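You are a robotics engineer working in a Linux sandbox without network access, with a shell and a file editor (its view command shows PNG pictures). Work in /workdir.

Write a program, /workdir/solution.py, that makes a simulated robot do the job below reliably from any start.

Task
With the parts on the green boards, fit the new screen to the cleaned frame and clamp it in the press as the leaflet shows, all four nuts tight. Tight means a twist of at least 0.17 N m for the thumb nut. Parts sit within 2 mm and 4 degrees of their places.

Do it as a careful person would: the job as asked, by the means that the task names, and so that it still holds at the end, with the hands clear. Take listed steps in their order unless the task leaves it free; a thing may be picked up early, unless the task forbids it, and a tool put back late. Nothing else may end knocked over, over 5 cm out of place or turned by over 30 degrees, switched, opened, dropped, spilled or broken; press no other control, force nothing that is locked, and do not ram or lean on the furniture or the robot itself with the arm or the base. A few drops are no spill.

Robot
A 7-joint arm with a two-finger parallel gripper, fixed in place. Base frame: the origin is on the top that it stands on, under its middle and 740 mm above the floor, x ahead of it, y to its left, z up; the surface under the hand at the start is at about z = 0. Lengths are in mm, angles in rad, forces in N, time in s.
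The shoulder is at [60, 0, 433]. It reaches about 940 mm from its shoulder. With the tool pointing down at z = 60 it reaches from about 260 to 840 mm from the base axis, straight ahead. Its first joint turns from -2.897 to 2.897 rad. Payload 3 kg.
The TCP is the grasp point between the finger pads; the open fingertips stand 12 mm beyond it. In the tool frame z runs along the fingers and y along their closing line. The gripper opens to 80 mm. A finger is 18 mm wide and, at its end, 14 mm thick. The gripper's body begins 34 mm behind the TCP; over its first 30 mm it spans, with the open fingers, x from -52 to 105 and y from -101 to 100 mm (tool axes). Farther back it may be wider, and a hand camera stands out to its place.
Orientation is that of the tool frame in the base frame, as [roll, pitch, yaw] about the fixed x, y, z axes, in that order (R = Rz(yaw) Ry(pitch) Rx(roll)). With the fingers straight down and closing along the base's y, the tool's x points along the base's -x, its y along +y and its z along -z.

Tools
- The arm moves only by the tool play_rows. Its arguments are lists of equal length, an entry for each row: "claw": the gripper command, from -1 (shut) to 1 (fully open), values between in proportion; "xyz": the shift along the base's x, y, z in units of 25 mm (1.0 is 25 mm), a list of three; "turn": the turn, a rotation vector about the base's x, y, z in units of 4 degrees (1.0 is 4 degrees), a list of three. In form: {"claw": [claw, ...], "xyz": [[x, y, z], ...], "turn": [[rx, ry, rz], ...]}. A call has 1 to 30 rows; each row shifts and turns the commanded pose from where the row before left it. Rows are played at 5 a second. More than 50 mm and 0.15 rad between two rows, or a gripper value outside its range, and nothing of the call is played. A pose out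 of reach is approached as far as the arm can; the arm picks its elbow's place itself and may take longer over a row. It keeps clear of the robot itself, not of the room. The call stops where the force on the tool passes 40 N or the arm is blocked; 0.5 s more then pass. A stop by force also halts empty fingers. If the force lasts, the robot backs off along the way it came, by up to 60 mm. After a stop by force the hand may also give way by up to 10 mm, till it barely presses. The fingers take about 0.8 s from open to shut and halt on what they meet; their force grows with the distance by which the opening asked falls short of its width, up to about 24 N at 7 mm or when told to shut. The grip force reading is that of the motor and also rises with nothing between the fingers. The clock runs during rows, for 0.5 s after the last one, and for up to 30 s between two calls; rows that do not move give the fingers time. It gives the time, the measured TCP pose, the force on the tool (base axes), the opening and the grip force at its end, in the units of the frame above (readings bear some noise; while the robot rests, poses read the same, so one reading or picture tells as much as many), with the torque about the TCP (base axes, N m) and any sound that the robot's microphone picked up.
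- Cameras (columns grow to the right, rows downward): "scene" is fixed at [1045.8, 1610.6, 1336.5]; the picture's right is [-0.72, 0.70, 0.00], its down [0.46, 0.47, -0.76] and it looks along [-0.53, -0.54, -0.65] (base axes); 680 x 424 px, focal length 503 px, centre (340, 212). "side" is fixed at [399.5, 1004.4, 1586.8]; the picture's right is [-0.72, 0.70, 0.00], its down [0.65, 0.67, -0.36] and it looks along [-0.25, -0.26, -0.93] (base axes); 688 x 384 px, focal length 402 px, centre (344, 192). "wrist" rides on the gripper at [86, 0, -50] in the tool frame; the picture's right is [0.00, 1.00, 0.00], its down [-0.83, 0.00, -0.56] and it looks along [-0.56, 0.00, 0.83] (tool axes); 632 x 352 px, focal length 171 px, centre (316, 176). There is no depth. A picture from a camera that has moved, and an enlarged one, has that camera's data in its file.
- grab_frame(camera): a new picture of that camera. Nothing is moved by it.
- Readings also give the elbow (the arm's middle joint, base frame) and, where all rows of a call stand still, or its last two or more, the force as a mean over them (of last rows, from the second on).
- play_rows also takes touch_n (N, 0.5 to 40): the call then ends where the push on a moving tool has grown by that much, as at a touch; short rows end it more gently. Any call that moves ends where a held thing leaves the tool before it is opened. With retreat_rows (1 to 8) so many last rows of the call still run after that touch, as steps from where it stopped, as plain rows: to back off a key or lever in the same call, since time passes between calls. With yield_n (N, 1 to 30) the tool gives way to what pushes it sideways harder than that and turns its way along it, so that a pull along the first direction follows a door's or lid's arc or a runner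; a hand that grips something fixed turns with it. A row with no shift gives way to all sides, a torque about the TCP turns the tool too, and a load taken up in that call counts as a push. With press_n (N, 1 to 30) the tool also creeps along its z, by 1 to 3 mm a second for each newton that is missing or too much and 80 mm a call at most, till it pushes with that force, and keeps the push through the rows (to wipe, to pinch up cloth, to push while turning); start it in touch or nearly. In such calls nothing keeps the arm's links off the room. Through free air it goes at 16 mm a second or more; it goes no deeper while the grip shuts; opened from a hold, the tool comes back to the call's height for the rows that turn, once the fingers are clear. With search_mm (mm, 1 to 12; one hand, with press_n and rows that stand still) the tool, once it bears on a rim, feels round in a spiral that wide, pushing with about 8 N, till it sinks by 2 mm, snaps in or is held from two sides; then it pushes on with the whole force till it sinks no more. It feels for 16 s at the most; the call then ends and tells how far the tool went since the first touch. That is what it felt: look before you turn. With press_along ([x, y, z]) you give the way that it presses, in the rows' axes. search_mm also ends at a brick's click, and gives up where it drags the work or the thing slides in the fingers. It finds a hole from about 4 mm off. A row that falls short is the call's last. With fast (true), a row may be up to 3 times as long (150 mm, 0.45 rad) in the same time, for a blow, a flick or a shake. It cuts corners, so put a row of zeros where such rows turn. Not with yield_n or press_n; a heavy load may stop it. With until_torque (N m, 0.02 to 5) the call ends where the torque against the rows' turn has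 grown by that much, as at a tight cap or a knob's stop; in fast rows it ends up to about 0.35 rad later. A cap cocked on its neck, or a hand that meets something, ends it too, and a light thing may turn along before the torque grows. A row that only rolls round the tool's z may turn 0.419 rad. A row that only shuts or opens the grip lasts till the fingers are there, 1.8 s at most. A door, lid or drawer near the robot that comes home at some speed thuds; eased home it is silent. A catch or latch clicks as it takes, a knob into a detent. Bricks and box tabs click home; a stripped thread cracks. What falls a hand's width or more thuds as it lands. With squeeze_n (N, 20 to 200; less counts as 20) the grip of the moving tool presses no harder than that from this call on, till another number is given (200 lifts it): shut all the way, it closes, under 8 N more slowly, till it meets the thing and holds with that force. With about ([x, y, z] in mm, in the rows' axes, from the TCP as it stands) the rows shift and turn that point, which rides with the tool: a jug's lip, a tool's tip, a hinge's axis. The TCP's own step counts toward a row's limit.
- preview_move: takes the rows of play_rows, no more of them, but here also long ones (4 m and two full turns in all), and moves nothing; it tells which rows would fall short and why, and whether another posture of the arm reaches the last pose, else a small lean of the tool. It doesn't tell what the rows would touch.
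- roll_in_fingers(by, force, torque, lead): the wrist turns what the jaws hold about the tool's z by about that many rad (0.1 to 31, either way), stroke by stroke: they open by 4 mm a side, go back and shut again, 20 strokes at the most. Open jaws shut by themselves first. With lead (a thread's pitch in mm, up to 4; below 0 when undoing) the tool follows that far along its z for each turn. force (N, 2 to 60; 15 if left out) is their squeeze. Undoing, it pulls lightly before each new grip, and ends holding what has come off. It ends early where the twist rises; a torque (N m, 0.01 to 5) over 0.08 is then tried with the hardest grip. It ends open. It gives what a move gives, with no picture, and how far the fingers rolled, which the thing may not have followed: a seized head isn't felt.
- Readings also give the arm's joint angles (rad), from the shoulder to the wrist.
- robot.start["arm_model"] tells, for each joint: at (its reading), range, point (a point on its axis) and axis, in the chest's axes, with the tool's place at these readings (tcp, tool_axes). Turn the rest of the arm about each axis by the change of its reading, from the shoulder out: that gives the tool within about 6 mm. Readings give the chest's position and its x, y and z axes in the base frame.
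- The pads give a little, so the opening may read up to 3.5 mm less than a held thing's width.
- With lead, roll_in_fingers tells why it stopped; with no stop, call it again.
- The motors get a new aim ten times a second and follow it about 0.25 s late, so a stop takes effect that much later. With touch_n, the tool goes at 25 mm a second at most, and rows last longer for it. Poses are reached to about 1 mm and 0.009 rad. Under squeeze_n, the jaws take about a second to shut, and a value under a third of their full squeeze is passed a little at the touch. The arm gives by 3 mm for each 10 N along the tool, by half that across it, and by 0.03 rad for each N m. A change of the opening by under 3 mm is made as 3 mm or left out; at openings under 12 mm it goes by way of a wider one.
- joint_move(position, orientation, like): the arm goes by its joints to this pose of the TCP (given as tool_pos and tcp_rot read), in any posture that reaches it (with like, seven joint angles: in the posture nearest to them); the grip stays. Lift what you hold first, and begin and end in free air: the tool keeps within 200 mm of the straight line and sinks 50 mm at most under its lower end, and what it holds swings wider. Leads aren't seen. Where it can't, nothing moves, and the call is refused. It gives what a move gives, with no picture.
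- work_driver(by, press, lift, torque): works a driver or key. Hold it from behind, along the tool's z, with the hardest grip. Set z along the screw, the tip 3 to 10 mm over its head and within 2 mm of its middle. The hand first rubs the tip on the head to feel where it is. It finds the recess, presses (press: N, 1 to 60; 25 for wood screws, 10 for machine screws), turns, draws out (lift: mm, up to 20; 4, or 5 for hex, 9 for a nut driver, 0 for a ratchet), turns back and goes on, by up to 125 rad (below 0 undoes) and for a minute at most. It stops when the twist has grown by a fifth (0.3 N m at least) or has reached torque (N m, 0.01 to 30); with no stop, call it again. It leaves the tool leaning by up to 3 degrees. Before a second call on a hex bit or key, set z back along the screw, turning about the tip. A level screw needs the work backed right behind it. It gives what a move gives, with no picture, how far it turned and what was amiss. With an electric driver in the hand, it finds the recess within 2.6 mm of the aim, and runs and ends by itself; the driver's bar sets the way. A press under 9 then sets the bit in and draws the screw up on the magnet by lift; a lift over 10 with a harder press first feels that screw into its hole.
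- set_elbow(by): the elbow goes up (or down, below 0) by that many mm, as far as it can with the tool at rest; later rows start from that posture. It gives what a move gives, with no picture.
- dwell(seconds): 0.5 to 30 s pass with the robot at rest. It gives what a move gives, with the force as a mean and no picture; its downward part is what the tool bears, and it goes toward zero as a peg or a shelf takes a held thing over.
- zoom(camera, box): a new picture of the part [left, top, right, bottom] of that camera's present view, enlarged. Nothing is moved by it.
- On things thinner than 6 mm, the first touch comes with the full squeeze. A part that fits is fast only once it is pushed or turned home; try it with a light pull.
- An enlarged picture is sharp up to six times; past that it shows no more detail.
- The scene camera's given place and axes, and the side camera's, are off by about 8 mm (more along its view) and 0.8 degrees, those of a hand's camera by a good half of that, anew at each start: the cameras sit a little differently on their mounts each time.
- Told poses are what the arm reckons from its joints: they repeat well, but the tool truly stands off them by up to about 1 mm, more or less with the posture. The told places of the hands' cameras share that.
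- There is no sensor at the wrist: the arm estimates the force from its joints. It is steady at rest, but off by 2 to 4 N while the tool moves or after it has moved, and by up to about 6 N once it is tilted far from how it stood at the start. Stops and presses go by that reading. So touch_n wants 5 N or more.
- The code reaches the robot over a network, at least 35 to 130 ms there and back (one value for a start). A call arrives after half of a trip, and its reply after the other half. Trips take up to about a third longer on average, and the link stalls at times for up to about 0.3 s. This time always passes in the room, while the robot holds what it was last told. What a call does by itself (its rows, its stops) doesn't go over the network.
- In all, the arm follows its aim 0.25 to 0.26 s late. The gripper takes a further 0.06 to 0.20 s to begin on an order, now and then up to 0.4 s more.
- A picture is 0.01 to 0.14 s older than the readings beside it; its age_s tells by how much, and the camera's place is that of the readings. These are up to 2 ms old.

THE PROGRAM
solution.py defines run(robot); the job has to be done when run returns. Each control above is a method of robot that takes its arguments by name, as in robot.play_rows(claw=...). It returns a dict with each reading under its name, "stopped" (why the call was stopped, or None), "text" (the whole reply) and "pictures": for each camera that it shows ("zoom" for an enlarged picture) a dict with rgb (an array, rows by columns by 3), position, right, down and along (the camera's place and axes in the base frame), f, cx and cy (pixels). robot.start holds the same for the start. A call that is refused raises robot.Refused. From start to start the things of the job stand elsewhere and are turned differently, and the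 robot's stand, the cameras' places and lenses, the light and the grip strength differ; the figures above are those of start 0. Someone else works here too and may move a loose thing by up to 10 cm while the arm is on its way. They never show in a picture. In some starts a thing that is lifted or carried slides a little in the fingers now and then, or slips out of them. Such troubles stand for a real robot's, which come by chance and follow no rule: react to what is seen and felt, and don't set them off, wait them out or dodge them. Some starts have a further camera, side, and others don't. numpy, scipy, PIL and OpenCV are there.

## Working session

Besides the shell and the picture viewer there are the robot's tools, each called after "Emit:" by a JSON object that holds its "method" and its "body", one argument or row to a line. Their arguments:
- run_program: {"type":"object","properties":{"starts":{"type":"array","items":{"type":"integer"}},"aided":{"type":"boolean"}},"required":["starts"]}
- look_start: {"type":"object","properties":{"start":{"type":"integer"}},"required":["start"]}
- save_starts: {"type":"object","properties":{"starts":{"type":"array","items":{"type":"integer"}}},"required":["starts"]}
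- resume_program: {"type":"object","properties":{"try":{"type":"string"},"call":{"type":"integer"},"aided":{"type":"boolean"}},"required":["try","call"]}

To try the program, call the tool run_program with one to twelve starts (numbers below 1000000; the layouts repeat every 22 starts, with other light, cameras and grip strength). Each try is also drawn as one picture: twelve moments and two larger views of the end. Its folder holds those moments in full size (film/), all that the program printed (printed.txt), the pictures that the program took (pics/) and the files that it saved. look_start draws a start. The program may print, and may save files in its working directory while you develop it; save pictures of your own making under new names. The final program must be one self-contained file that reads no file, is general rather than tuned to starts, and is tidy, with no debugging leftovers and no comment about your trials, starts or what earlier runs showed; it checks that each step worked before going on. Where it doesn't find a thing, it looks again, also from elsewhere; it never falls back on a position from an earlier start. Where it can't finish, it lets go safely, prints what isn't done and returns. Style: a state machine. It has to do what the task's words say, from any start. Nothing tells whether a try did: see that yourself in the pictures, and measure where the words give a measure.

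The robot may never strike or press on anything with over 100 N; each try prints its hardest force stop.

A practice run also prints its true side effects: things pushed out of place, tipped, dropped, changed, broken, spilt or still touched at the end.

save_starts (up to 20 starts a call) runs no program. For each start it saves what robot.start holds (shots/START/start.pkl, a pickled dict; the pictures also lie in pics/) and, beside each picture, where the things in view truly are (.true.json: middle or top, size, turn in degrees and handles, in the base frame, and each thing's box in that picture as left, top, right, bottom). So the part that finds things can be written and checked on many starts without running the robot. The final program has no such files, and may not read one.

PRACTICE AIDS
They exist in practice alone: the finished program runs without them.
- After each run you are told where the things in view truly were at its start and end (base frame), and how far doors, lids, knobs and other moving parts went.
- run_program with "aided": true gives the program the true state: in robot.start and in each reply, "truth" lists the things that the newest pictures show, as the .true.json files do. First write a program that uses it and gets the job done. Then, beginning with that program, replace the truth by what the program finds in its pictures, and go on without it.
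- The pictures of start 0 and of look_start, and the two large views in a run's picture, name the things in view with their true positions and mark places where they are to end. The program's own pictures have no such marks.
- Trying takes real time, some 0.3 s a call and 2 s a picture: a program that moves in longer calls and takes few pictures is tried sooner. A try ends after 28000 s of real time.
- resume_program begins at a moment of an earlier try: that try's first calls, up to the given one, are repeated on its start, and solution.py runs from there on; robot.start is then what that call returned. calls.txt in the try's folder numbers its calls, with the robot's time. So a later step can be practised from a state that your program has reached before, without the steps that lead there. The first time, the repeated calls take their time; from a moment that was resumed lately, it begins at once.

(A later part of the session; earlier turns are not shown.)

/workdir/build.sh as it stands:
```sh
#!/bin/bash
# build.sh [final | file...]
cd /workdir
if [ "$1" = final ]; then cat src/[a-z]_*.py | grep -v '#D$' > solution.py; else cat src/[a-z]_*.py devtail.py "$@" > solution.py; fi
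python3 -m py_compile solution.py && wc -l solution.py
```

```bash
cd /workdir; cat src/m_hands.py
```

```text
# ----------------------------------------------------------------------------------------------
# Handling parts.
# ----------------------------------------------------------------------------------------------

class Hands:
    """Takes parts up, sets them down, presses them home, and screws nuts on."""

    SEEN_TIP = 9.2
    REACHES = (2, 1.5, 1, 0.8, 0.6, 0.4)
    CORNERS = ((50, 16.5), (-50, -16.5))
    TWIST = 0.28

    def __init__(self, scout, planner):
        self.scout, self.planner, self.arm, self.camera = scout, planner, scout.arm, scout.camera

    def fingers(self, tool):
        """The boxes by which the fingers hide things."""
        return [(tool @ middle, half) for middle, half in finger_boxes(self.arm.opening, self.SEEN_TIP)]

    def look_again(self, part, where, limit):
        """The pose of a part at a known height, from the hand's present place. It must be near where it was seen."""
        view, boxes = self.camera.shoot(place(where, 1.3 * part.points)), self.fingers(self.arm.tool)
        seen, _ = fit(part.model, where, [view], (limit, *self.REACHES), (3, 3, 0.05, 0.002, 0.002, 0.05), boxes)
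        belief = credence(part, seen, [view], boxes)
        say('  pre', difference(seen, where)[[0, 1, 5]] * (1, 1, 57.3), 'belief %.2f' % belief, truth_of(part, seen))  #D
        keep('pre ' + part.name, [view], where=seen)  #D
        if belief < 0.18 or np.linalg.norm((seen - where)[:3, 3]) > limit:
            raise Trouble(f"the {part.name} isn't where it was")
        return seen

    def gauge(self, grip, where, points):
        """Learns the height of a thin part by touching its top, and gives its pose."""
        arm, hover, resting = self.arm, self.arm.tool, self.planner.resting(grip, where, points)
        arm.set_opening(0)
        arm.move(shift(z=5) @ resting)
        height = arm.sound(resting)
        say('  gauge %.2f' % height, 'lean %.0f' % angle(resting[:3, 2], -Z), truth_of(grip.part, where))  #D
        arm.move(hover)
        arm.set_opening(grip.width + 2 * grip.gap)
        if abs(height) > 2.5:
            raise Trouble(f"the {grip.part.name} isn't felt where it was seen")
        return self.look_again(grip.part, shift(z=height) @ where, 2.5)

    def reach_for(self, grip, where):
        """Goes down until a part is between the open fingers."""
        arm, tool = self.arm, where @ grip.hold
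        depth = TIP - place(inverse(grip.hold), grip.part.points)[:, 2].min()
        tips = [(x, 0, TIP) for x in (-9, 9)]
        above = tool @ shift(z=-min(depth, 2 * grip.part.bite) - 2.5)
        arm.move(above)
        arm.settle(above, tips, grip.gap / 5, 4, 1)
        if not arm.feel(tool, 1.5):
            arm.settle(tool, tips, 0.7, 8 if grip.part.thin else 3, 0.3)
        say('  at', place(inverse(tool), arm.tool[:3, 3]), arm.force)  #D
        if place(inverse(arm.tool), tool[:3, 3])[2] > 0.45 * grip.part.bite:
            raise Trouble(f"the fingers didn't get down beside the {grip.part.name}")

    def shut_on(self, grip, where):
        arm = self.arm
        arm.set_opening(0)
        say('  shut', arm.opening, place(inverse(where @ grip.hold), arm.tool[:3, 3]), arm.force)  #D
        if not max(min(*grip.part.body[:2], grip.width) - 4.5, 4) < arm.opening < grip.width + 1.5:
            raise Trouble(f"the fingers didn't shut on the {grip.part.name}")
        offset = place(inverse(where @ grip.hold), arm.tool[:3, 3]) * (1, 0, 1)
        grip.hold, arm.holding = grip.hold @ shift(*offset), True

    def regard(self, grip):
        """Measures how the part sits in the fingers, in which it may have slid. Gives the picture."""
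        part, held = grip.part, inverse(grip.hold)
        view = self.camera.shoot(place(self.arm.tool @ held, 1.5 * part.points))
        back = self.camera.mount[:3, 3] - held[:3, 3]
        frame = shift(*held[:3, 3]) @ turn(Y, np.degrees(np.arctan2(back[0], back[2])))
        local, start, boxes = view.within(self.arm.tool @ frame), inverse(frame) @ held, self.fingers(inverse(frame))
        if not part.tiny:
            start = self.slid(part, start, local, boxes)
        seen, share = fit(part.model, start, [local], self.REACHES, (1, 0.5, 0.15, 0.01, 0.03, 0.01), boxes)
        say('  hand', difference(frame @ seen, held) * S6, 'share %.2f' % share, truth_of(part, self.arm.tool @ frame @ seen))  #D
        keep('hand ' + part.name, [view], where=self.arm.tool @ frame @ seen, hold=grip.hold, opening=self.arm.opening, mount=self.camera.mount)  #D
        if share < 0.15:
            raise Trouble(f"the {part.name} has shifted in the fingers")
        grip.hold = inverse(frame @ seen)
        return view

    def slid(self, part, held, view, boxes):
        """The pose to which a held part has slid between the pads, if it clearly has. The view is
        told in a frame whose z points to the camera and whose y is the fingers' closing line."""
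        step, span = np.clip(part.radius / 25, 0.5, 2), min(part.radius / 2, 14)
        turns = [lean @ held for lean in leans([Y], range(-24, 25, 6))]
        guesses = [held] + [guess for _, guess in search(part.model, [view], np.eye(4), turns, (span, step, span), step, 2)]
        fits = [fit(part.model, guess, [view], self.REACHES, (3, 0.5, 3, 0.05, 0.2, 0.02), boxes) for guess in guesses]
        beliefs = [share * (share + credence(part, where, [view], boxes)) for where, share in fits]
        best = fits[np.argmax(beliefs) if max(beliefs) > 1.4 * beliefs[0] else 0][0]
        slide = difference(best, held)
        say('  slide', slide * S6, np.round(100 * np.array(beliefs)).astype(int))  #D
        return best if np.linalg.norm(slide[:3]) > 1.7 or abs(slide[4]) > 0.06 else held

    def sight(self, view, grip, seat):
        """A seat in the frame, put right by a picture that shows the frame behind the held part."""
        frame = self.scout.frame
        boxes = self.fingers(self.arm.tool) + [(self.arm.tool @ middle, half) for middle, half in grip.load()]
        seen, share = fit(FRAME.model, frame, [view], self.REACHES, (3, 3, 0.02, 0.001, 0.001, 0.01), boxes)
        say('  sight', difference(inverse(frame) @ seen, np.eye(4))[[0, 1, 5]] * (1, 1, 57.3), '%.2f' % share)  #D
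        return seen @ inverse(frame) @ seat if share > 0.3 else seat

    def miss(self, grip, goal):
        """How far the held part is from a pose."""
        return (self.arm.tool @ inverse(grip.hold) - goal)[:3, 3]

    def aim(self, grip, goal, height):
        """Brings the held part exactly over a pose."""
        part = grip.part
        ends = place(inverse(grip.hold), [part.low, np.r_[part.high[:2], part.low[2]]])
        self.arm.settle(shift(z=height) @ goal @ grip.hold, ends, 0.35, 10)

    def set_down(self, grip, goal):
        """Carries the part to a place on the bench and lowers it until it lands."""
        try:
            self.scout.travel(shift(z=10) @ goal @ grip.hold, grip.load())
            self.arm.feel(shift(z=-2) @ goal @ grip.hold, 1.0, 6.0)
            say('  down', self.miss(grip, goal), self.arm.force)  #D
            if self.miss(grip, goal)[2] > 7:
                raise Obstructed("something lies there")
        except Obstructed:
            self.scout.note_obstacle(goal[:3, 3])
            raise

    def insert(self, grip, planned, berth):
        """Carries the part to its seat and lowers it as far as the fingers can go."""
        arm, part = self.arm, grip.part
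        self.scout.travel(shift(z=part.entry + 7) @ planned @ grip.hold, grip.load())
        for attempt in range(4):
            view = self.regard(grip)
            seat = self.sight(view, grip, planned) if part.thin else planned
            if angle((seat @ grip.hold)[:3, 2], -Z) > berth.lean + 4:
                raise Trouble(f"the {part.name} has turned in the fingers")
            least = part.entry - 2 if part is NUT else min(self.planner.shortfall(grip, seat @ grip.hold, berth), part.drop)
            self.aim(grip, seat, max(part.entry, least) + 1.5)
            say('  above', difference(inverse(seat) @ arm.tool @ inverse(grip.hold), np.eye(4)) * S6, 'least %.1f' % least)  #D
            touched = arm.feel(shift(z=least - 1) @ seat @ grip.hold, 1.5 if part.entry > 12 else 0.7, 6.0)
            say('  down', touched, difference(inverse(seat) @ arm.tool @ inverse(grip.hold), np.eye(4)) * S6, arm.force)  #D
            if self.miss(grip, seat)[2] > least + 1.3 and not part.thin:
                arm.press(10, 10, search_mm=2.5)
                say('  search', difference(inverse(seat) @ arm.tool @ inverse(grip.hold), np.eye(4)) * S6, arm.force)  #D
            miss = self.miss(grip, seat)
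            if miss[2] < max(least, part.entry * part.thin) + 1.5 and not (part.thin and np.hypot(*miss[:2]) > 0.7 + 0.2 * attempt):
                if part is STOP:
                    arm.press(12)
                return
            arm.rise(part.entry + 7 - miss[2], 15)
        raise Obstructed(f"the {part.name} doesn't go into its place")

    def let_go(self):
        arm = self.arm
        arm.set_opening(arm.opening + 2 * PLAY + 1.5)
        arm.move(arm.tool @ shift(z=-15), stride=8)

    def land_thumb(self, point, level):
        """Sets the shut fingers down over a point in the frame, clear of its rim. Gives the pose
        that they would have on a level above its floor, and how far above that they have landed."""
        spot = self.scout.frame @ shift(*np.clip(point, *self.CORNERS[::-1]), FRAME_FLOOR + level + TIP)
        tools = [spot @ tool_down(yaw) for yaw in (90, -90)]
        points = self.scout.press_points()
        tool = min(tools, key=lambda tool: self.planner.strain(tool, points) + angle(tool[:3, 0], self.arm.tool[:3, 0]) / 100)
        self.scout.travel(shift(z=9) @ tool, opening=0)
        self.arm.settle(shift(z=9) @ tool, [(0, 0, TIP)], 1.0, 3, 2)
        height = self.arm.sound(tool)
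        say('  thumb', point, '%.2f' % height)  #D
        return tool, height

    def gauge_frame(self):
        """The frame's pose, with the height and the slope that the fingers feel on its floor."""
        heights = []
        for corner in self.CORNERS:
            heights.append(self.land_thumb(corner, 0)[1])
            self.arm.rise(10)
        across = np.r_[np.subtract(*self.CORNERS), 0]
        slope = np.degrees((heights[0] - heights[1]) / np.linalg.norm(across))
        return self.scout.frame @ shift(z=np.mean(heights)) @ turn(np.cross(across, Z), slope)

    def press_home(self, part, seat):
        """Presses a thin part into its place with the shut fingers. Tells whether it lies flush then."""
        middle = place(inverse(self.scout.frame), seat[:3, 3])
        level, flush = max(middle[2] + part.high[2] - FRAME_FLOOR, 0), True
        for point in self.CORNERS if part.large else [middle[:2]]:
            tool, height = self.land_thumb(point, level)
            for force in (9, 12, 15):
                if 0.6 < height < 4.8:
                    height = (self.arm.press(force, 10, search_mm=3) - tool)[2, 3]
                    say('  rub', force, '%.2f' % height, self.arm.reply['text'].split('\n')[-1][:150])  #D
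            flush &= height <= 0.6
            self.arm.rise(10)
        return flush

    def run_down(self):
        """Rolls the nut between the fingers until it meets the plate, and winds the wrist back."""
        arm = self.arm
        arm.holding = False
        for _ in range(3):
            stopped = arm.read(arm.robot.roll_in_fingers(by=31, force=15, torque=self.TWIST, lead=1.0))
            say('  roll', arm.tool[:3, 3], arm.opening, [l for l in arm.reply['text'].split('\n') if l.startswith(('fingers', 'stro', 'stopp'))], arm.joints)  #D
            if stopped:
                break
        arm.set_opening(NUT.body[1] + 12)
        arm.play([np.r_[0, 0, 1.3, 0, 0, max(arm.joints[6] + 0.5, 0) / 18]] * 18)

    def wrench(self):
        """Turns the nut with the full squeeze, and tells whether it is tight.

        A loose nut follows the fingers. A tight one stands still and forces them apart as they ride over
        the corners of its rim, which takes about 0.25 N m; that is clearer than the arm's estimate of the twist.
        """
        arm, passed = self.arm, 0
        arm.set_opening(0)
        narrowest = arm.opening
        if abs(narrowest - NUT.body[1]) > 4.5:
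            raise Trouble("the fingers didn't shut on the nut")
        trace = [(arm.opening, arm.reply['ft_torque'][2])]  #D
        for _ in range(20):
            if passed == 2 or arm.play([np.r_[0, 0, 0, 0, 0, -np.radians(3.75)]] * 2):
                break
            trace.append((arm.opening, arm.reply['ft_torque'][2]))  #D
            if arm.opening > narrowest + 0.75:
                passed, narrowest = passed + 1, arm.opening
            narrowest = min(narrowest, arm.opening)
        say('  wrench', passed, ' '.join('%.1f/%d' % (o % 10, 100 * t) for o, t in trace))  #D
        arm.set_opening(NUT.body[1] + 10)
        arm.move(arm.tool @ shift(z=-15), stride=8)
        return passed == 2
```

```bash
cd /workdir; cat > exp.py <<'E'
RESUME=("032_start31", 1146)
E
./build.sh exp.py; ./S 032_start31 1100 1260 | cut -c1-200 | head -70
```

```text
2540 solution.py
1105 L89  examine thumb nut [343.6  84.8  12.9] -> [342.5  84.4  13.2] tilt 0 belief 0.47 T[,0.5,-0.4,-0.2] t0 y0
1113 L90    unwound [ 0.1 -0.1  0.0  2.7  0.0  0.5  0.8]
1115 L90  examine thumb nut [342.5  84.4  13.2] -> [342.8  84.6  12.8] tilt 0 belief 0.43 T[,0.2,-0.6,,0.2] t0 y0
1115 L91  plan thumb nut cost 0.1 w 24.5 gap 4 [ 0.0 -0.0 10.5] lean 0 0
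1121 L91    pre [-0.2 -0.1  0.2] belief 0.29 T[,0.4,-0.5,,0.2] t0 y0
1123 L92    at [ 0.1 -0.2  0.2] [ 0.9 -0.2 -2.5]
1124 L92    shut 23.9 [ 0.1 -0.2  0.2] [ 1.3 -0.6 -1.9]
1129 L92    slide [-0.2 -0.0  0.4  0.2  0.1 -0.0] [48 45 42]
1129 L92    hand [ 0.1 -0.0  0.1 -0.0 -0.2 -0.0] share 0.51 T[-0.2,-0.3,,0.1] t1 y0
1133 L93    above [ 0.2 -0.1 10.9  0.0  0.2 -0.0] least 7.0
1134 L93    down True [-0.5  0.1  6.3  0.0  0.2 -0.0] [ 2.5 -0.9 -0.1]
1135 L93    roll [464.3 176.4  57.6] 38.0 ['fingers rolled: 17.628', 'strokes: 7']
1136 L93    roll [464.5 177.0  54.8] 37.8 ['fingers rolled: 15.708', 'strokes: 6']
1137 L93    STOP roll_in_fingers the twist at the wrist rose to the torque asked for
1137 L93    roll [464.6 176.5  53.7] 35.9 ['fingers rolled: 4.904', 'strokes: 4', 'stopped: the twist at the wrist rose to the torque asked for']
1146 L93  check thumb nut [ 0.2 -0.3  0.7 -0.0  0.0  1.2] belief 0.43 T[,1.1,-0.3,-0.7] t0 y0
1146 L94  STEP 16 thumb nut 
1146 L94  leads thumb nut [1.34, 0.39, 0.39, 0.38, 0.37, 0.35, 0.32]
1153 L94  examine thumb nut [664.9 139.1   8.2] -> [664.6 138.0   7.5] tilt 0 belief 0.46 T[0.4,0.0,0.5] t0 y0
1160 L95  examine thumb nut [664.6 138.0   7.5] -> [664.5 137.8   8.1] tilt 0 belief 0.47 T[,0.5,,0.2,-0.1] t0 y0
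1160 L96  plan thumb nut cost 0.1 w 24.5 gap 4 [-0.0  0.0 10.5] lean 0 0
1165 L96    pre [-0.2  0.6 -0.1] belief 0.41 T[,0.6,-0.4,-0.1] t0 y0
1167 L97    at [-0.2 -0.1 -0.1] [ 0.1  1.4 -1.2]
1168 L97    shut 23.3 [-0.2 -0.1 -0.2] [ 0.2  1.5 -1.1]
1173 L97    slide [-0.2  0.0 -0.3 -0.1 -0.9 -0.0] [40 44 21]
1173 L97    hand [ 0.1 -0.0  0.2 -0.0 -0.5  0.0] share 0.49 T[-0.3,-0.4,-0.3] t1 y0
1180 L98    above [-0.1  0.2 10.8  0.2  0.3  0.1] least 7.0
1181 L98    down True [ 0.1 -0.2  6.1 -0.0 -0.2 -0.3] [-2.1 -2.2 -0.7]
1182 L98    roll [595.3 191.2  58.1] 36.8 ['fingers rolled: 17.802', 'strokes: 7']
1183 L98    roll [596.1 192.7  55.5] 35.7 ['fingers rolled: 15.708', 'strokes: 6']
1184 L98    STOP roll_in_fingers the twist at the wrist rose to the torque asked for
1184 L98    roll [595.4 191.9  54.2] 36.1 ['fingers rolled: 4.346', 'strokes: 4', 'stopped: the twist at the wrist rose to the torque asked for']
1193 L98  check thumb nut [-0.3 -0.0 -0.4 -0.8 -0.5  0.3] belief 0.37 T[,0.1,-0.1,-0.7] t0 y0
1193 L99  STEP 17 thumb nut 
1198 L99    at [ 0.2 -0.1  0.0] [-0.1  0.5 -0.8]
1199 L99    roll [537.1 249.3  53.9] 37.2 ['fingers rolled: 2.845', 'strokes: 8']
1200 L99    STOP roll_in_fingers the arm has no room for the strokes
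1200 L99    roll [536.9 249.1  53.6] 23.1 ['fingers rolled: 0.035', 'strokes: 5', 'stopped: the arm has no room for the strokes']
1201 L99    STOP roll_in_fingers the arm has no room for the strokes
1201 L99    roll [536.7 248.9  53.5] 22.9 ['fingers rolled: 0.035', 'strokes: 5', 'stopped: the arm has no room for the strokes']
1202 L99    STOP roll_in_fingers the arm has no room for the strokes
1202 L99    roll [536.4 248.7  53.1] 22.9 ['fingers rolled: 0.035', 'strokes: 5', 'stopped: the arm has no room for the strokes']
1203 L99    STOP roll_in_fingers the arm has no room for the strokes
1203 L99    roll [536.4 248.5  52.9] 22.9 ['fingers rolled: 0.035', 'strokes: 5', 'stopped: the arm has no room for the strokes']
1204 L99  >> Trouble: a move fell short
1204 L99    in state screw_down
1205 L99  >> Trouble: a move fell short
1205 L99    in state back_off
1206 L99  >> Trouble: a move fell short
1206 L99    in state back_off
1207 L99  >> Trouble: a move fell short
1207 L99    in state back_off
1208 L99  >> Trouble: a move fell short
1208 L99    in state back_off
1209 L99  >> Trouble: a move fell short
1209 L99    in state back_off
1210 L99  >> Trouble: a move fell short
1210 L99    in state back_off
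1211 L99  >> Trouble: a move fell short
1211 L99    in state back_off
1212 L99  >> Trouble: a move fell short
1212 L99    in state back_off
1213 L99  >> Trouble: a move fell short
1213 L99    in state back_off
1214 L99  >> Trouble: a move fell short
1214 L99    in state back_off
1215 L99  >> Trouble: a move fell short
1215 L99    in state back_off
1216 L99  >> Trouble: a move fell short
1216 L99    in state back_off
```

```bash
cd /workdir; cat src/h_arm.py src/l_finder.py
```

```text
class Trouble(Exception):
    """Something didn't go as planned; the step is tried again."""


class Dropped(Trouble):
    """The held thing has left the fingers."""


class Blocked(Trouble):
    """The hand has met something where the way was thought to be free."""


class Obstructed(Trouble):
    """The held part has landed on something short of its place."""


class OutOfReach(Trouble):
    """There is no clear way to a place."""


class Arm:
    """Moves the tool and works the fingers. Every move starts from the measured pose."""

    def __init__(self, robot):
        self.robot, self.chain = robot, Chain(robot.start)
        self.claw, self.holding = 1.0, False
        self.read(robot.start)

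    def read(self, reply):
        self.reply = reply
        self.tool = pose(reply["tool_pos"], Rotation.from_euler("xyz", reply["tcp_rot"]).as_matrix())
        self.joints, self.opening = np.array(reply["joint angles"]), reply["opening"]
        self.force = np.array(reply["ft_force"])
        if self.holding and (self.opening < 2 or "left the" in (reply["stopped"] or "")):
            self.holding = False
            raise Dropped("the part has left the fingers")
        return reply["stopped"]

    def play(self, steps, **options):
        """Plays steps of six numbers as rows. Gives why they were stopped, if they were."""
        for first in range(0, len(steps), 30):
            rows = np.array(steps[first:first + 30])
            stopped = self.read(self.robot.play_rows(claw=[self.claw] * len(rows), xyz=(rows[:, :3] / 25).tolist(),
                                                     turn=(np.degrees(rows[:, 3:]) / 4).tolist(), **options))
            if stopped:
                return stopped
        return None

    def steps_through(self, goals, stride):
        steps, last = [], self.tool
        for goal in goals:
            step = difference(goal, last)
            count = int(max(np.linalg.norm(step[:3]) / stride, np.linalg.norm(step[3:]) / 0.14)) + 1
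            steps, last = steps + [step / count] * count, goal
        return steps

    def move(self, *goals, stride=48.0):
        """Moves through free air. If something is in the way, it backs away from that."""
        for way in (goals, goals[-1:]):
            steps = self.steps_through(way, stride)
            ends = self.tool[:3, 3] + np.cumsum(steps, 0)[:, :3]
            stopped = self.play(steps)
            if stopped:
                last = steps[np.linalg.norm(ends - self.tool[:3, 3], axis=1).argmin()]
                self.play([-last * min(1, 20 / (np.linalg.norm(last[:3]) + 1e-6))])
                raise Blocked(f"a move was {stopped}")
            miss = np.linalg.norm(self.tool[:3, 3] - goals[-1][:3, 3])
            if miss < 3:
                return
            if miss > 15:
                break
        raise Trouble("a move fell short")

    def rise(self, height, stride=48.0):
        self.move(shift(z=height) @ self.tool, stride=stride)

    def feel(self, goal, stride=1.0, touch=7.0):
        """Moves slowly until it gets there or touches something. Tells whether it touched.

        The force is only an estimate, so a stop counts once the tool gets no farther on a second go.
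        """
        for attempt in range(6):
            before = self.tool[:3, 3]
            stopped = self.play(self.steps_through([goal], stride), touch_n=touch)
            left, went = (np.linalg.norm(self.tool[:3, 3] - point) for point in (goal[:3, 3], before))
            if not stopped or left < 0.8:
                return bool(stopped) or left > 1.5
            if attempt and went < 1:
                break
            stride = min(stride, 0.7)
        return True

    def press(self, force, rows=6, **options):
        """Pushes down with a force for a while, and eases off again. Gives the tool's pose under the push."""
        self.play([np.zeros(6)] * rows, press_n=force, press_along=[0, 0, -1], **options)
        pressed = self.tool
        self.play([np.r_[0, 0, 0.3 * np.clip(self.force[2] - 1, 0, force), 0, 0, 0]])
        return pressed

    def sound(self, goal):
        """Lowers the tool until it bears on something at about a pose. Gives how far above the pose that is."""
        self.feel(shift(z=-1) @ goal, 1.0, 6.0)
        return (self.press(6) - goal)[2, 3]

    def settle(self, goal, points, tolerance, tries=12, slack=0.5):
        """Corrects the pose until points of the tool's frame are within tolerance of their
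        places sideways, and within slack in height."""
        for _ in range(tries):
            errors = place(goal, points) - place(self.tool, points)
            if np.hypot(*errors[:, :2].T).max() < tolerance and abs(errors[:, 2].mean()) < slack:
                return
            self.move(moved(self.tool, 0.8 * difference(goal, self.tool)))

    def set_opening(self, opening):
        claw, self.holding = float(np.clip(opening / 40 - 1, -1, 1)), False
        if claw != self.claw:
            self.claw = claw
            self.play([np.zeros(6)])

    def take_posture(self, goal):
        """Goes by the joints to a pose in free air, with the elbow up. Tells whether it could.
        A long way may be refused, above all with a part in hand; it is then gone in stages."""
        joints = self.chain.solve(goal)
        for _ in range(0 if joints is None else 10):
            way = joints - self.joints
            if abs(way).max() < 0.05:
                return True
            share = next((share for share in (1, 0.5, 0.25, 0.12) if self.set_joints(self.joints + share * way)), 0)
            if share in (0, 1):
                return share == 1
        return False

    def set_joints(self, joints):
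        """Goes to a posture. Tells whether the robot found a way there."""
        goal = self.chain.forward(joints)[0]
        orientation = Rotation.from_matrix(goal[:3, :3]).as_euler("xyz")
        try:
            reply = self.robot.joint_move(position=goal[:3, 3].tolist(), orientation=orientation.tolist(),
                                          like=joints.tolist())
        except self.robot.Refused:
            return False
        return not self.read(reply)

    def contorted(self):
        """Whether the wrist has flipped over, or is about to as the arm unfolds."""
        return abs(self.joints[4]) > (0.7 if self.joints[5] < 0 else 1.7)

    def raise_elbow(self):
        if abs(self.joints[2]) > 0.3:
            self.read(self.robot.set_elbow(by=200))

    def can_follow(self, stations):
        """Asks the robot whether it could go through the stations, from where it is."""
        poses = [self.tool] + self.arcs(self.tool, stations, 200, 0.6)
        poses = [poses[int(round(i))] for i in np.linspace(0, len(poses) - 1, min(len(poses), 31))]
        rows = np.array([difference(b, a) for a, b in zip(poses, poses[1:])])
        try:
            reply = self.robot.preview_move(claw=[self.claw] * len(rows), xyz=(rows[:, :3] / 25).tolist(),
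                                            turn=(np.degrees(rows[:, 3:]) / 4).tolist())
        except self.robot.Refused:
            return False
        return "fall short" not in reply["text"]

    def arcs(self, start, stations, *strides):
        return [p for a, b in zip([start] + stations, stations) for p in self.arc(a, b, *strides)]

    def arc(self, start, goal, stride=44.0, turning_stride=0.135):
        """Poses that swing round the base from start to goal, the way that the wrist can turn."""
        a, b = self.chain.polar(start), self.chain.polar(goal)
        change = abs(b - a)
        length = np.linalg.norm((np.radians(change[0]) * max(a[1], b[1]), change[1], change[2]))
        turning = np.radians(abs((b - a)[0] + (b - a)[3])) + np.linalg.norm(change[4:])
        count = int(max(length / stride, turning / turning_stride)) + 1
        return [self.chain.unpolar(a + (b - a) * (i + 1) / count) for i in range(count)]


class Camera:
    """The wrist camera. Its true place on the hand is measured on the fingers and the press."""

    WIDE, MIDDLE = (120, 0, 512, 218), (160, 45, 472, 219)

    def __init__(self, arm):
        self.arm = arm
        self.lens = picture = arm.robot.start["pictures"]["wrist"]
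        axes = Rotation.from_matrix(np.c_[picture["right"], picture["down"], picture["along"]]).as_matrix()
        self.mount = inverse(arm.tool) @ pose(picture["position"], axes)
        self.white = white_of(picture)
        self.finger_views = []

    def view(self, picture):
        return View(picture, self.arm.tool @ self.mount, self.arm.tool, self.white)

    def zoom(self, bounds):
        return self.view(self.arm.robot.zoom(camera="wrist", box=[float(b) for b in bounds])["pictures"]["zoom"])

    def shoot(self, points):
        """An enlarged picture that holds the given points."""
        whole = self.view(self.lens)
        pixels = np.clip(whole.project(np.asarray(points)), 0, whole.size)
        shape = whole.size / whole.size[0]
        size = shape * np.clip((np.ptp(pixels, axis=0) / shape).max(), whole.size[0] / 6, whole.size[0])
        corner = np.clip((pixels.min(0) + pixels.max(0) - size) / 2, 0, whole.size - size)
        return self.zoom(np.r_[corner, corner + size])

    def shoot_around(self, middle, radius):
        return self.shoot(middle + radius * np.array([X, -X, Y, -Y]) @ self.arm.tool[:3, :3].T)

    def look_at_fingers(self):
        """Keeps a picture of the empty fingers, and sets the camera's place by it."""
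        fingers = finger_model(self.arm.opening)
        view = self.shoot(place(self.arm.tool, fingers.edges[:, POINT] * (1, 1.25, 1.6)))
        view.camera, view.tool, where = self.mount, np.eye(4), np.eye(4)
        if not self.finger_views:
            front = pose((9, 0, 0), np.c_[Y, Z, X])
            where = search(fingers.at(inverse(front)), [view], front, [np.eye(4)], (14, 18, 18), 1.0)[0][1] @ inverse(front)
        where, _ = fit(fingers, where, [view], (2, 1.5, 1, 0.7, 0.5), (30, 30, 30, 0.005, 0.005, 0.005))
        self.mount = inverse(where) @ self.mount
        self.finger_views.append((view, fingers))

    def calibrate(self, model, where, views, reaches):
        """Fits the camera's place and the pose of a level thing together. Gives that pose."""
        for reach in reaches:
            matrix, pull = np.diag([0.01, 0.01, 0.01, 10, 10, 10, 0.01, 0.01, 0.01, 1e9, 1e9, 10]), np.zeros(12)
            for view, thing, moves in [(v, model.at(where), 1) for v in views] + [(*f, 0) for f in self.finger_views]:
                view.camera = view.tool @ self.mount
                points, planes, errors, weights = edge_equations(view, thing, reach if moves else 0.5)
                own = -lever(place(inverse(view.tool), points), planes @ view.tool[:3, :3], self.mount[:3, 3])
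                change = np.c_[own, moves * lever(points, planes, where[:3, 3])]
                weights = weights * (min(view.scale(where[:3, 3]) / 2, 1) ** 2 if moves else 10)
                matrix += change.T @ (change * weights[:, None])
                pull -= change.T @ (weights * errors)
            step = np.linalg.solve(matrix, pull)
            self.mount, where = moved(self.mount, step[:6]), upright(moved(where, step[6:]))
        for view in views:
            view.camera = view.tool @ self.mount
        return where


# ----------------------------------------------------------------------------------------------
# Finding loose parts, and checking fitted ones.
# ----------------------------------------------------------------------------------------------

def take_note(notes, part):
    """Takes the oldest note on a kind of part from a list; None if there is none."""
    index = next((i for i, (other, _) in enumerate(notes) if other is part), None)
    return None if index is None else notes.pop(index)[1]


def in_place(part, where, seat):
    error = difference(inverse(seat) @ where, np.eye(4))
    turned = np.degrees(np.linalg.norm(error[3:6 if part.folds else 5]))
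    aside, above = (3, 2.5) if part.thin else (2, 1.8)
    return np.hypot(*error[:2]) < aside and abs(error[2]) < above and turned < (3 if part.large else 8)


class Finder:
    """Follows leads to loose parts, and looks anew when the leads run out.

    Its notes begin with a kind of part. left: where parts were last seen or set down. sighted: where
    parts have been seen. searched: where it has looked in vain. missed: the scores and points of leads
    that came to nothing. strangers: look-alikes. astray: about where a kind of part has been lost.
    A time is told as the number of surveys made until then.
    """

    CERTAIN = 0.48

    def __init__(self, scout):
        self.scout = scout
        self.left, self.sighted, self.searched, self.missed, self.strangers = [], [], [], [], []
        self.astray = {}

    def open_hunches(self, part, time):
        """The scores and points of a survey's hunches that nothing has explained since. Those in places
        that were searched before count for less."""
        known = [note for note in self.scout.fitted + self.left + self.strangers if note[0].sign == part.sign]
        known += [(other, where) for other, where, then in self.sighted if then > time and (other is part or not part.large)]
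        hunches = self.scout.surveys[time].hunches(part)
        points = np.reshape([where[:3, 3] for _, where in hunches], (-1, 3))
        for (score, _), point, gap in zip(hunches, points, distance_to(points, [other.box(where) for other, where in known])):
            looks = [then for other, spot, then in self.searched
                     if other is part and np.hypot(*(point - spot)[:2]) < 4 + 0.5 * part.radius]
            if gap > 3 and max(looks, default=0) <= time:
                yield score * 0.85 ** len(looks), point

    def leads(self, part):
        """The open hunches of all surveys, the best first. What is astray is likelier to be near where it was lost."""
        lost_at, lost_then = self.astray.get(part, (Z, np.inf))
        leads = []
        for time in range(1 if part.home and part not in self.astray else len(self.scout.surveys)):
            leads += [(score + 0.2 * (time >= lost_then) * np.exp(-np.hypot(*(point - lost_at)[:2]) / 100), score, point)
                      for score, point in self.open_hunches(part, time)]
        return [(score, point) for _, score, point in sorted(leads, key=lambda lead: -lead[0])]

    def on_press(self):
        """The small parts that lie loose on the press. Each is noted as left there."""
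        def on_top(point):
            return (abs(place(inverse(self.scout.press), point)[:2]) < PRESS_OUTLINE.max(0)).all() and point[2] > 11

        found = []
        for part in (STOP, READER, SLEEVE, NUT):
            count = sum(other is part for other, _, _ in STEPS[len(self.scout.fitted):])
            for _, point in self.leads(part)[:count]:
                sighting = self.examine(part, point) if on_top(point) else None
                if sighting is not None and on_top(sighting[0][:3, 3]):
                    found.insert(0, part)
                    self.left.insert(0, (part, sighting[0]))
                elif sighting is not None:
                    self.left.append((part, sighting[0]))
        return found

    def left_points(self):
        """Points of the parts that have been set down on the bench."""
        return np.vstack([np.zeros((0, 3))] + [place(where, part.points) for part, where in self.left])

    def lose(self, part, point):
        """Notes that a part is astray somewhere near a point."""
        self.missed.append((part, (np.inf, point)))

    def other_sides(self):
        return heading(-self.scout.arm.tool[:3, 0]) + np.arange(60, 301, 30)

    def examine(self, part, point):
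        """Looks closely for a part near a point. Gives its pose and the points around it, or None."""
        time, spot, yaws = len(self.scout.surveys), point, ()
        credible = 0.42 if part is SLEEVE else 0.33
        for needed in (self.CERTAIN, credible):
            try:
                views = self.scout.inspect(spot, part.large, yaws)
            except OutOfReach:
                break
            where, belief = recognise(part, views, spot)
            say('examine', part.name, spot, '->', where[:3, 3], 'tilt %.0f belief %.2f' % (tilt(where), belief), truth_of(part, where))  #D
            keep('look ' + part.name, views, where=where, point=spot)  #D
            if belief < 0.7 * credible:
                break
            if self.foreign(part, where, views):
                self.strangers.append((part, where))
                break
            if belief >= needed:
                self.sighted.append((part, where, time))
                return where, thinned(agreed(relief(views, np.arange(-4, 50, 1.0), 2), 1.5), 1.5)
            spot, yaws = where[:3, 3], self.other_sides()
        self.searched.append((part, point, time))
        return None

    def foreign(self, part, where, views):
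        """Whether what was seen is fitted already, or is a look-alike: a sleeve, or a part on a blue board."""
        if any(other is part and np.linalg.norm((where - seat)[:3, 3]) < 6 for other, seat in self.scout.fitted):
            return True
        if part.home is None:
            return False
        if part is SELFIE and recognise(SLEEVE, views, where[:3, 3] - 5 * Z)[1] > credence(part, where, views):
            return True
        return colour_at(place(where, part.home.skin[:, POINT]), views, BLUE) > 0.5

    def look_around(self, part, doubt):
        """Surveys the place of the best lead that came to nothing, if the other leads are poor beside it.
        Tells whether it did."""
        self.missed.sort(key=lambda note: -note[1][0])
        score = next((score for other, (score, _) in self.missed if other is part), 0)
        if not score or (score < np.inf and any(other > doubt * score for other, _ in self.leads(part))):
            return False
        point = take_note(self.missed, part)[1] * (1, 1, 0)
        self.astray[part] = point, len(self.scout.surveys)
        self.scout.survey_around(point)
        return True

    def find(self, part):
        """The pose of a loose part of a kind and the points around it."""
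        misses, doubt = 0, 0.73
        while misses < 18:
            strangers, where = len(self.strangers), take_note(self.left, part)
            if where is None:
                doubt = 0.73 if self.look_around(part, doubt) else doubt
                if misses in (8, 15) or not self.leads(part):
                    self.astray.setdefault(part, (Z, np.inf))
                    self.scout.survey_bench(45 * place(turn(Z, 100 * len(self.scout.surveys)), X))
                say('leads', part.name, [round(float(s), 2) for s, _ in self.leads(part)[:7]])  #D
            score, point = next(iter(self.leads(part)), (0, None)) if where is None else (np.inf, where[:3, 3])
            if point is None:
                break
            sighting = self.examine(part, point)
            if sighting is not None:
                self.astray.pop(part, None)
                return sighting
            if score == np.inf or len(self.strangers) == strangers:
                self.missed.append((part, (score, point)))
                misses, doubt = misses + 1, doubt + 0.07
        raise Trouble(f"no {part.name} is to be found")

    def measure(self, part, seat):
        """The pose of a part if it is in its seat, else None. In doubt it looks from another side, too."""
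        boxes = [(seat @ shift(z=-1.5), np.array([12, 12, 2.5]))] if part.tiny else []
        leeway = (3, 3, 1, 0.002, 0.002, 0.1) if part.tiny else (3, 3, 3, 0.1, 0.1, 0.1)
        starts, yaws = [(seat, 2)] + [(seat @ shift(*corner), 1.2) for corner in corners(1.2, 1.2)], ()
        for _ in range(2):
            views = self.scout.inspect(seat[:3, 3], part.large, yaws)
            fits = [fit(part.model, start, views, (reach, 1.2, 1, 0.8, 0.6), leeway, boxes)[0] for start, reach in starts]
            beliefs = [credence(part, where, views, boxes) for where in fits]
            where = fits[np.argmax(beliefs)]
            say('check', part.name, difference(inverse(seat) @ where, np.eye(4)) * S6, 'belief %.2f' % max(beliefs), truth_of(part, seat))  #D
            keep('check ' + part.name, views, where=where, seat=seat)  #D
            grille = place(where, grid((-1, 0, 1), range(-4, 5), 1.9).reshape(-1, 3))
            seen = max(beliefs) > 0.26 or (part is EARPIECE and colour_at(grille, views, PALE) > 0.5)
            if seen and in_place(part, where, seat):
                return where
            yaws = self.other_sides()
        return None
```

Emit:
{"method": "resume_program", "body": {
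  "try": "032_start31",
  "call": 1146,
  "aided": true
}}

```text
start 31: the program ran to its end; ended at 2596 s after 172 calls; force stops 0; side effects: none; picture: runs/047_start31/film.png
truly, at the start (base frame, mm): cleaned phone frame middle [571.0, 475.0, 17.0], turned -135.0 degrees; fingerprint reader middle [505.0, 95.0, 14.0], turned -26.0 degrees; replacement screen middle [626.0, 420.0, 14.0], turned -135.0 degrees; pressure pad middle [465.0, -5.0, 17.0], turned -45.0 degrees; press plate middle [660.0, 376.0, 30.0], turned -6.0 degrees; end stop middle [334.0, -7.0, 14.0], turned -172.0 degrees; end stop middle [619.0, 88.0, 9.0], turned 125.0 degrees; stop sleeve middle [385.0, -146.0, 7.0], turned -57.0 degrees; stop sleeve middle [526.0, -153.0, 8.0], turned -146.0 degrees; stop sleeve middle [472.0, 331.0, 8.0], turned -109.0 degrees; thumb nut middle [665.0, 138.0, 8.0], turned -53.0 degrees; thumb nut middle [398.0, 181.0, 8.0], turned 125.0 degrees; thumb nut middle [449.0, 214.0, 8.0], turned 97.0 degrees; thumb nut middle [343.0, 84.0, 13.0], turned -61.0 degrees; wide green parts board middle [377.0, 9.0, 7.0], turned -135.0 degrees; leaflet middle [737.0, -4.0, 133.0], turned -133.0 degrees
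truly, at the end (base frame, mm): cleaned phone frame middle [531.0, 184.0, 16.0], turned -135.0 degrees; replacement screen middle [531.0, 184.0, 20.0], turned -135.0 degrees; pressure pad middle [531.0, 184.0, 24.0], turned -134.0 degrees; press plate middle [531.0, 184.0, 43.0], turned -135.0 degrees; end stop middle [585.0, 238.0, 14.0], turned -135.0 degrees; end stop middle [476.0, 130.0, 14.0], turned -135.0 degrees; stop sleeve middle [596.0, 192.0, 20.0], turned 1.0 degrees; stop sleeve middle [464.0, 176.0, 20.0], turned 180.0 degrees; stop sleeve middle [538.0, 249.0, 20.0], turned -139.0 degrees; thumb nut middle [596.0, 192.0, 43.0], turned -54.0 degrees; thumb nut middle [538.0, 250.0, 43.0], turned 135.0 degrees; thumb nut middle [523.0, 118.0, 43.0], turned -128.0 degrees; thumb nut middle [465.0, 176.0, 43.0], turned 113.0 degrees; leaflet middle [737.0, -4.0, 133.0], turned -133.0 degrees; narrow green parts board middle [642.0, 405.0, 7.0], turned -135.0 degrees; wide green parts board middle [377.0, 9.0, 7.0], turned -135.0 degrees
1317 The screen is fitted and clamped.
peak 194 calls 1318 cpu 37 t 2595.9
```

```bash
cd /workdir; cut -c1-260 runs/047_start31/said.txt
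```

```text
1147 L4   STEP 16 thumb nut 
1147 L4   leads thumb nut [1.34, 0.39, 0.39, 0.38, 0.37, 0.35, 0.32]
1154 L4   examine thumb nut [664.9 139.1   8.2] -> [664.4 138.3   8.2] tilt 0 belief 0.48 T[,0.6,-0.3,-0.2] t0 y0
1154 L5   plan thumb nut cost 0.1 w 24.5 gap 4 [-0.0  0.0 10.5] lean 0 0
1159 L5     pre [-0.0 -0.1 -0.2] belief 0.41 T[,0.6,-0.2,-0.2] t0 y0
1165 L6     at [ 0.3  0.1 -0.8] [ 0.3 -0.2 -1.0]
1166 L6     shut 22.5 [ 0.4  0.0 -0.5] [-0.3 -0.9 -1.1]
1171 L6     slide [ 0.1 -0.0 -0.8 -0.2 -0.4  0.0] [42 43 21]
1171 L6     hand [-0.0  0.0 -0.0  0.0  0.1  0.0] share 0.48 T[,0.4,-0.5,-0.3] t0 y0
1174 L7     above [-0.0  0.1 10.4 -0.1  0.1 -0.2] least 7.0
1175 L7     down False [-0.6  0.4  6.3 -0.0  0.0  0.3] [-2.1  0.6 -1.9]
1176 L7     roll [595.8 192.1  57.4] 35.7 ['fingers rolled: 17.977', 'strokes: 7'] [ 0.8  0.8 -0.4  2.0  0.7  0.4  1.9]
1177 L7     roll [596.2 192.6  53.7] 35.7 ['fingers rolled: 15.708', 'strokes: 6'] [ 0.8  0.9 -0.4  2.0  0.7  0.4  2.0]
1178 L7     STOP roll_in_fingers the twist at the wrist rose to the torque asked for
1178 L7     roll [595.8 192.0  52.2] 35.9 ['fingers rolled: 4.328', 'strokes: 4', 'stopped: the twist at the wrist rose to the torque asked for'] [ 0.3  0.8  0.0  2.0 -0.1  0.3 -0.0]
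1188 L7     at [ 0.2  0.2 -0.3] [ 0.4 -0.4 -1.9]
1189 L7     nut [-40.0]
1201 L7     wrench 2 3.1/5 2.5/32 2.5/62 2.7/51 3.5/50 3.9/21 3.9/24 3.5/2 2.7/-10 2.7/67 3.3/48 3.9/16
1204 L7     nut [-53.0]
1212 L7   check thumb nut [-0.6  0.3  0.1 -0.0  0.1 -0.0] belief 0.38 T[,0.1,-0.1,-0.7] t0 y0
1212 L8   STEP 17 thumb nut 
1220 L8     at [-0.4  0.0  0.0] [-0.3 -0.2 -1.6]
1221 L8     nut [148.0]
1233 L8     wrench 2 3.1/5 2.5/24 2.5/39 2.7/71 3.5/55 3.9/31 3.9/9 3.5/2 2.9/8 2.7/60 3.3/52 3.9/48
1236 L8     nut [135.0]
1236 L8   STEP 17 thumb nut 
1245 L8     at [-0.2  0.6  0.5] [-1.4 -0.2 -1.0]
1246 L8     nut [-114.0]
1261 L8     wrench 2 3.7/23 3.9/38 3.9/32 3.3/0 2.5/15 2.5/45 2.7/48 3.3/44 3.9/30 3.9/14 3.7/16 2.9/10 2.5/37 3.1/56 3.7/47
1264 L8     nut [-128.0]
1264 L8   STEP 17 thumb nut 
1274 L8     at [-0.2  0.4 -0.2] [ 0.1 -0.2 -1.4]
1275 L8     nut [124.0]
1289 L8     wrench 2 3.9/1 3.9/32 3.5/24 2.9/-9 2.5/24 2.7/56 3.1/55 3.7/31 3.9/28 3.7/6 3.1/-11 2.5/19 3.1/49 3.7/42
1292 L8     nut [113.0]
1292 L8   STEP 17 thumb nut 
1301 L8     at [-0.2 -0.3 -0.7] [-0.6 -0.5 -1.3]
1302 L8     nut [-53.0]
1314 L8     wrench 2 3.9/10 3.7/-4 2.9/-11 2.5/49 3.3/41 3.9/35 3.9/32 3.7/6 2.9/-11 2.5/36 3.1/49 3.7/48
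1317 L8     nut [-54.0]
1317 L8   >> The screen is fitted and clamped.
```

```bash
cd /workdir; ./build.sh; cp -r src old/src_048
```

```text
2539 solution.py
```

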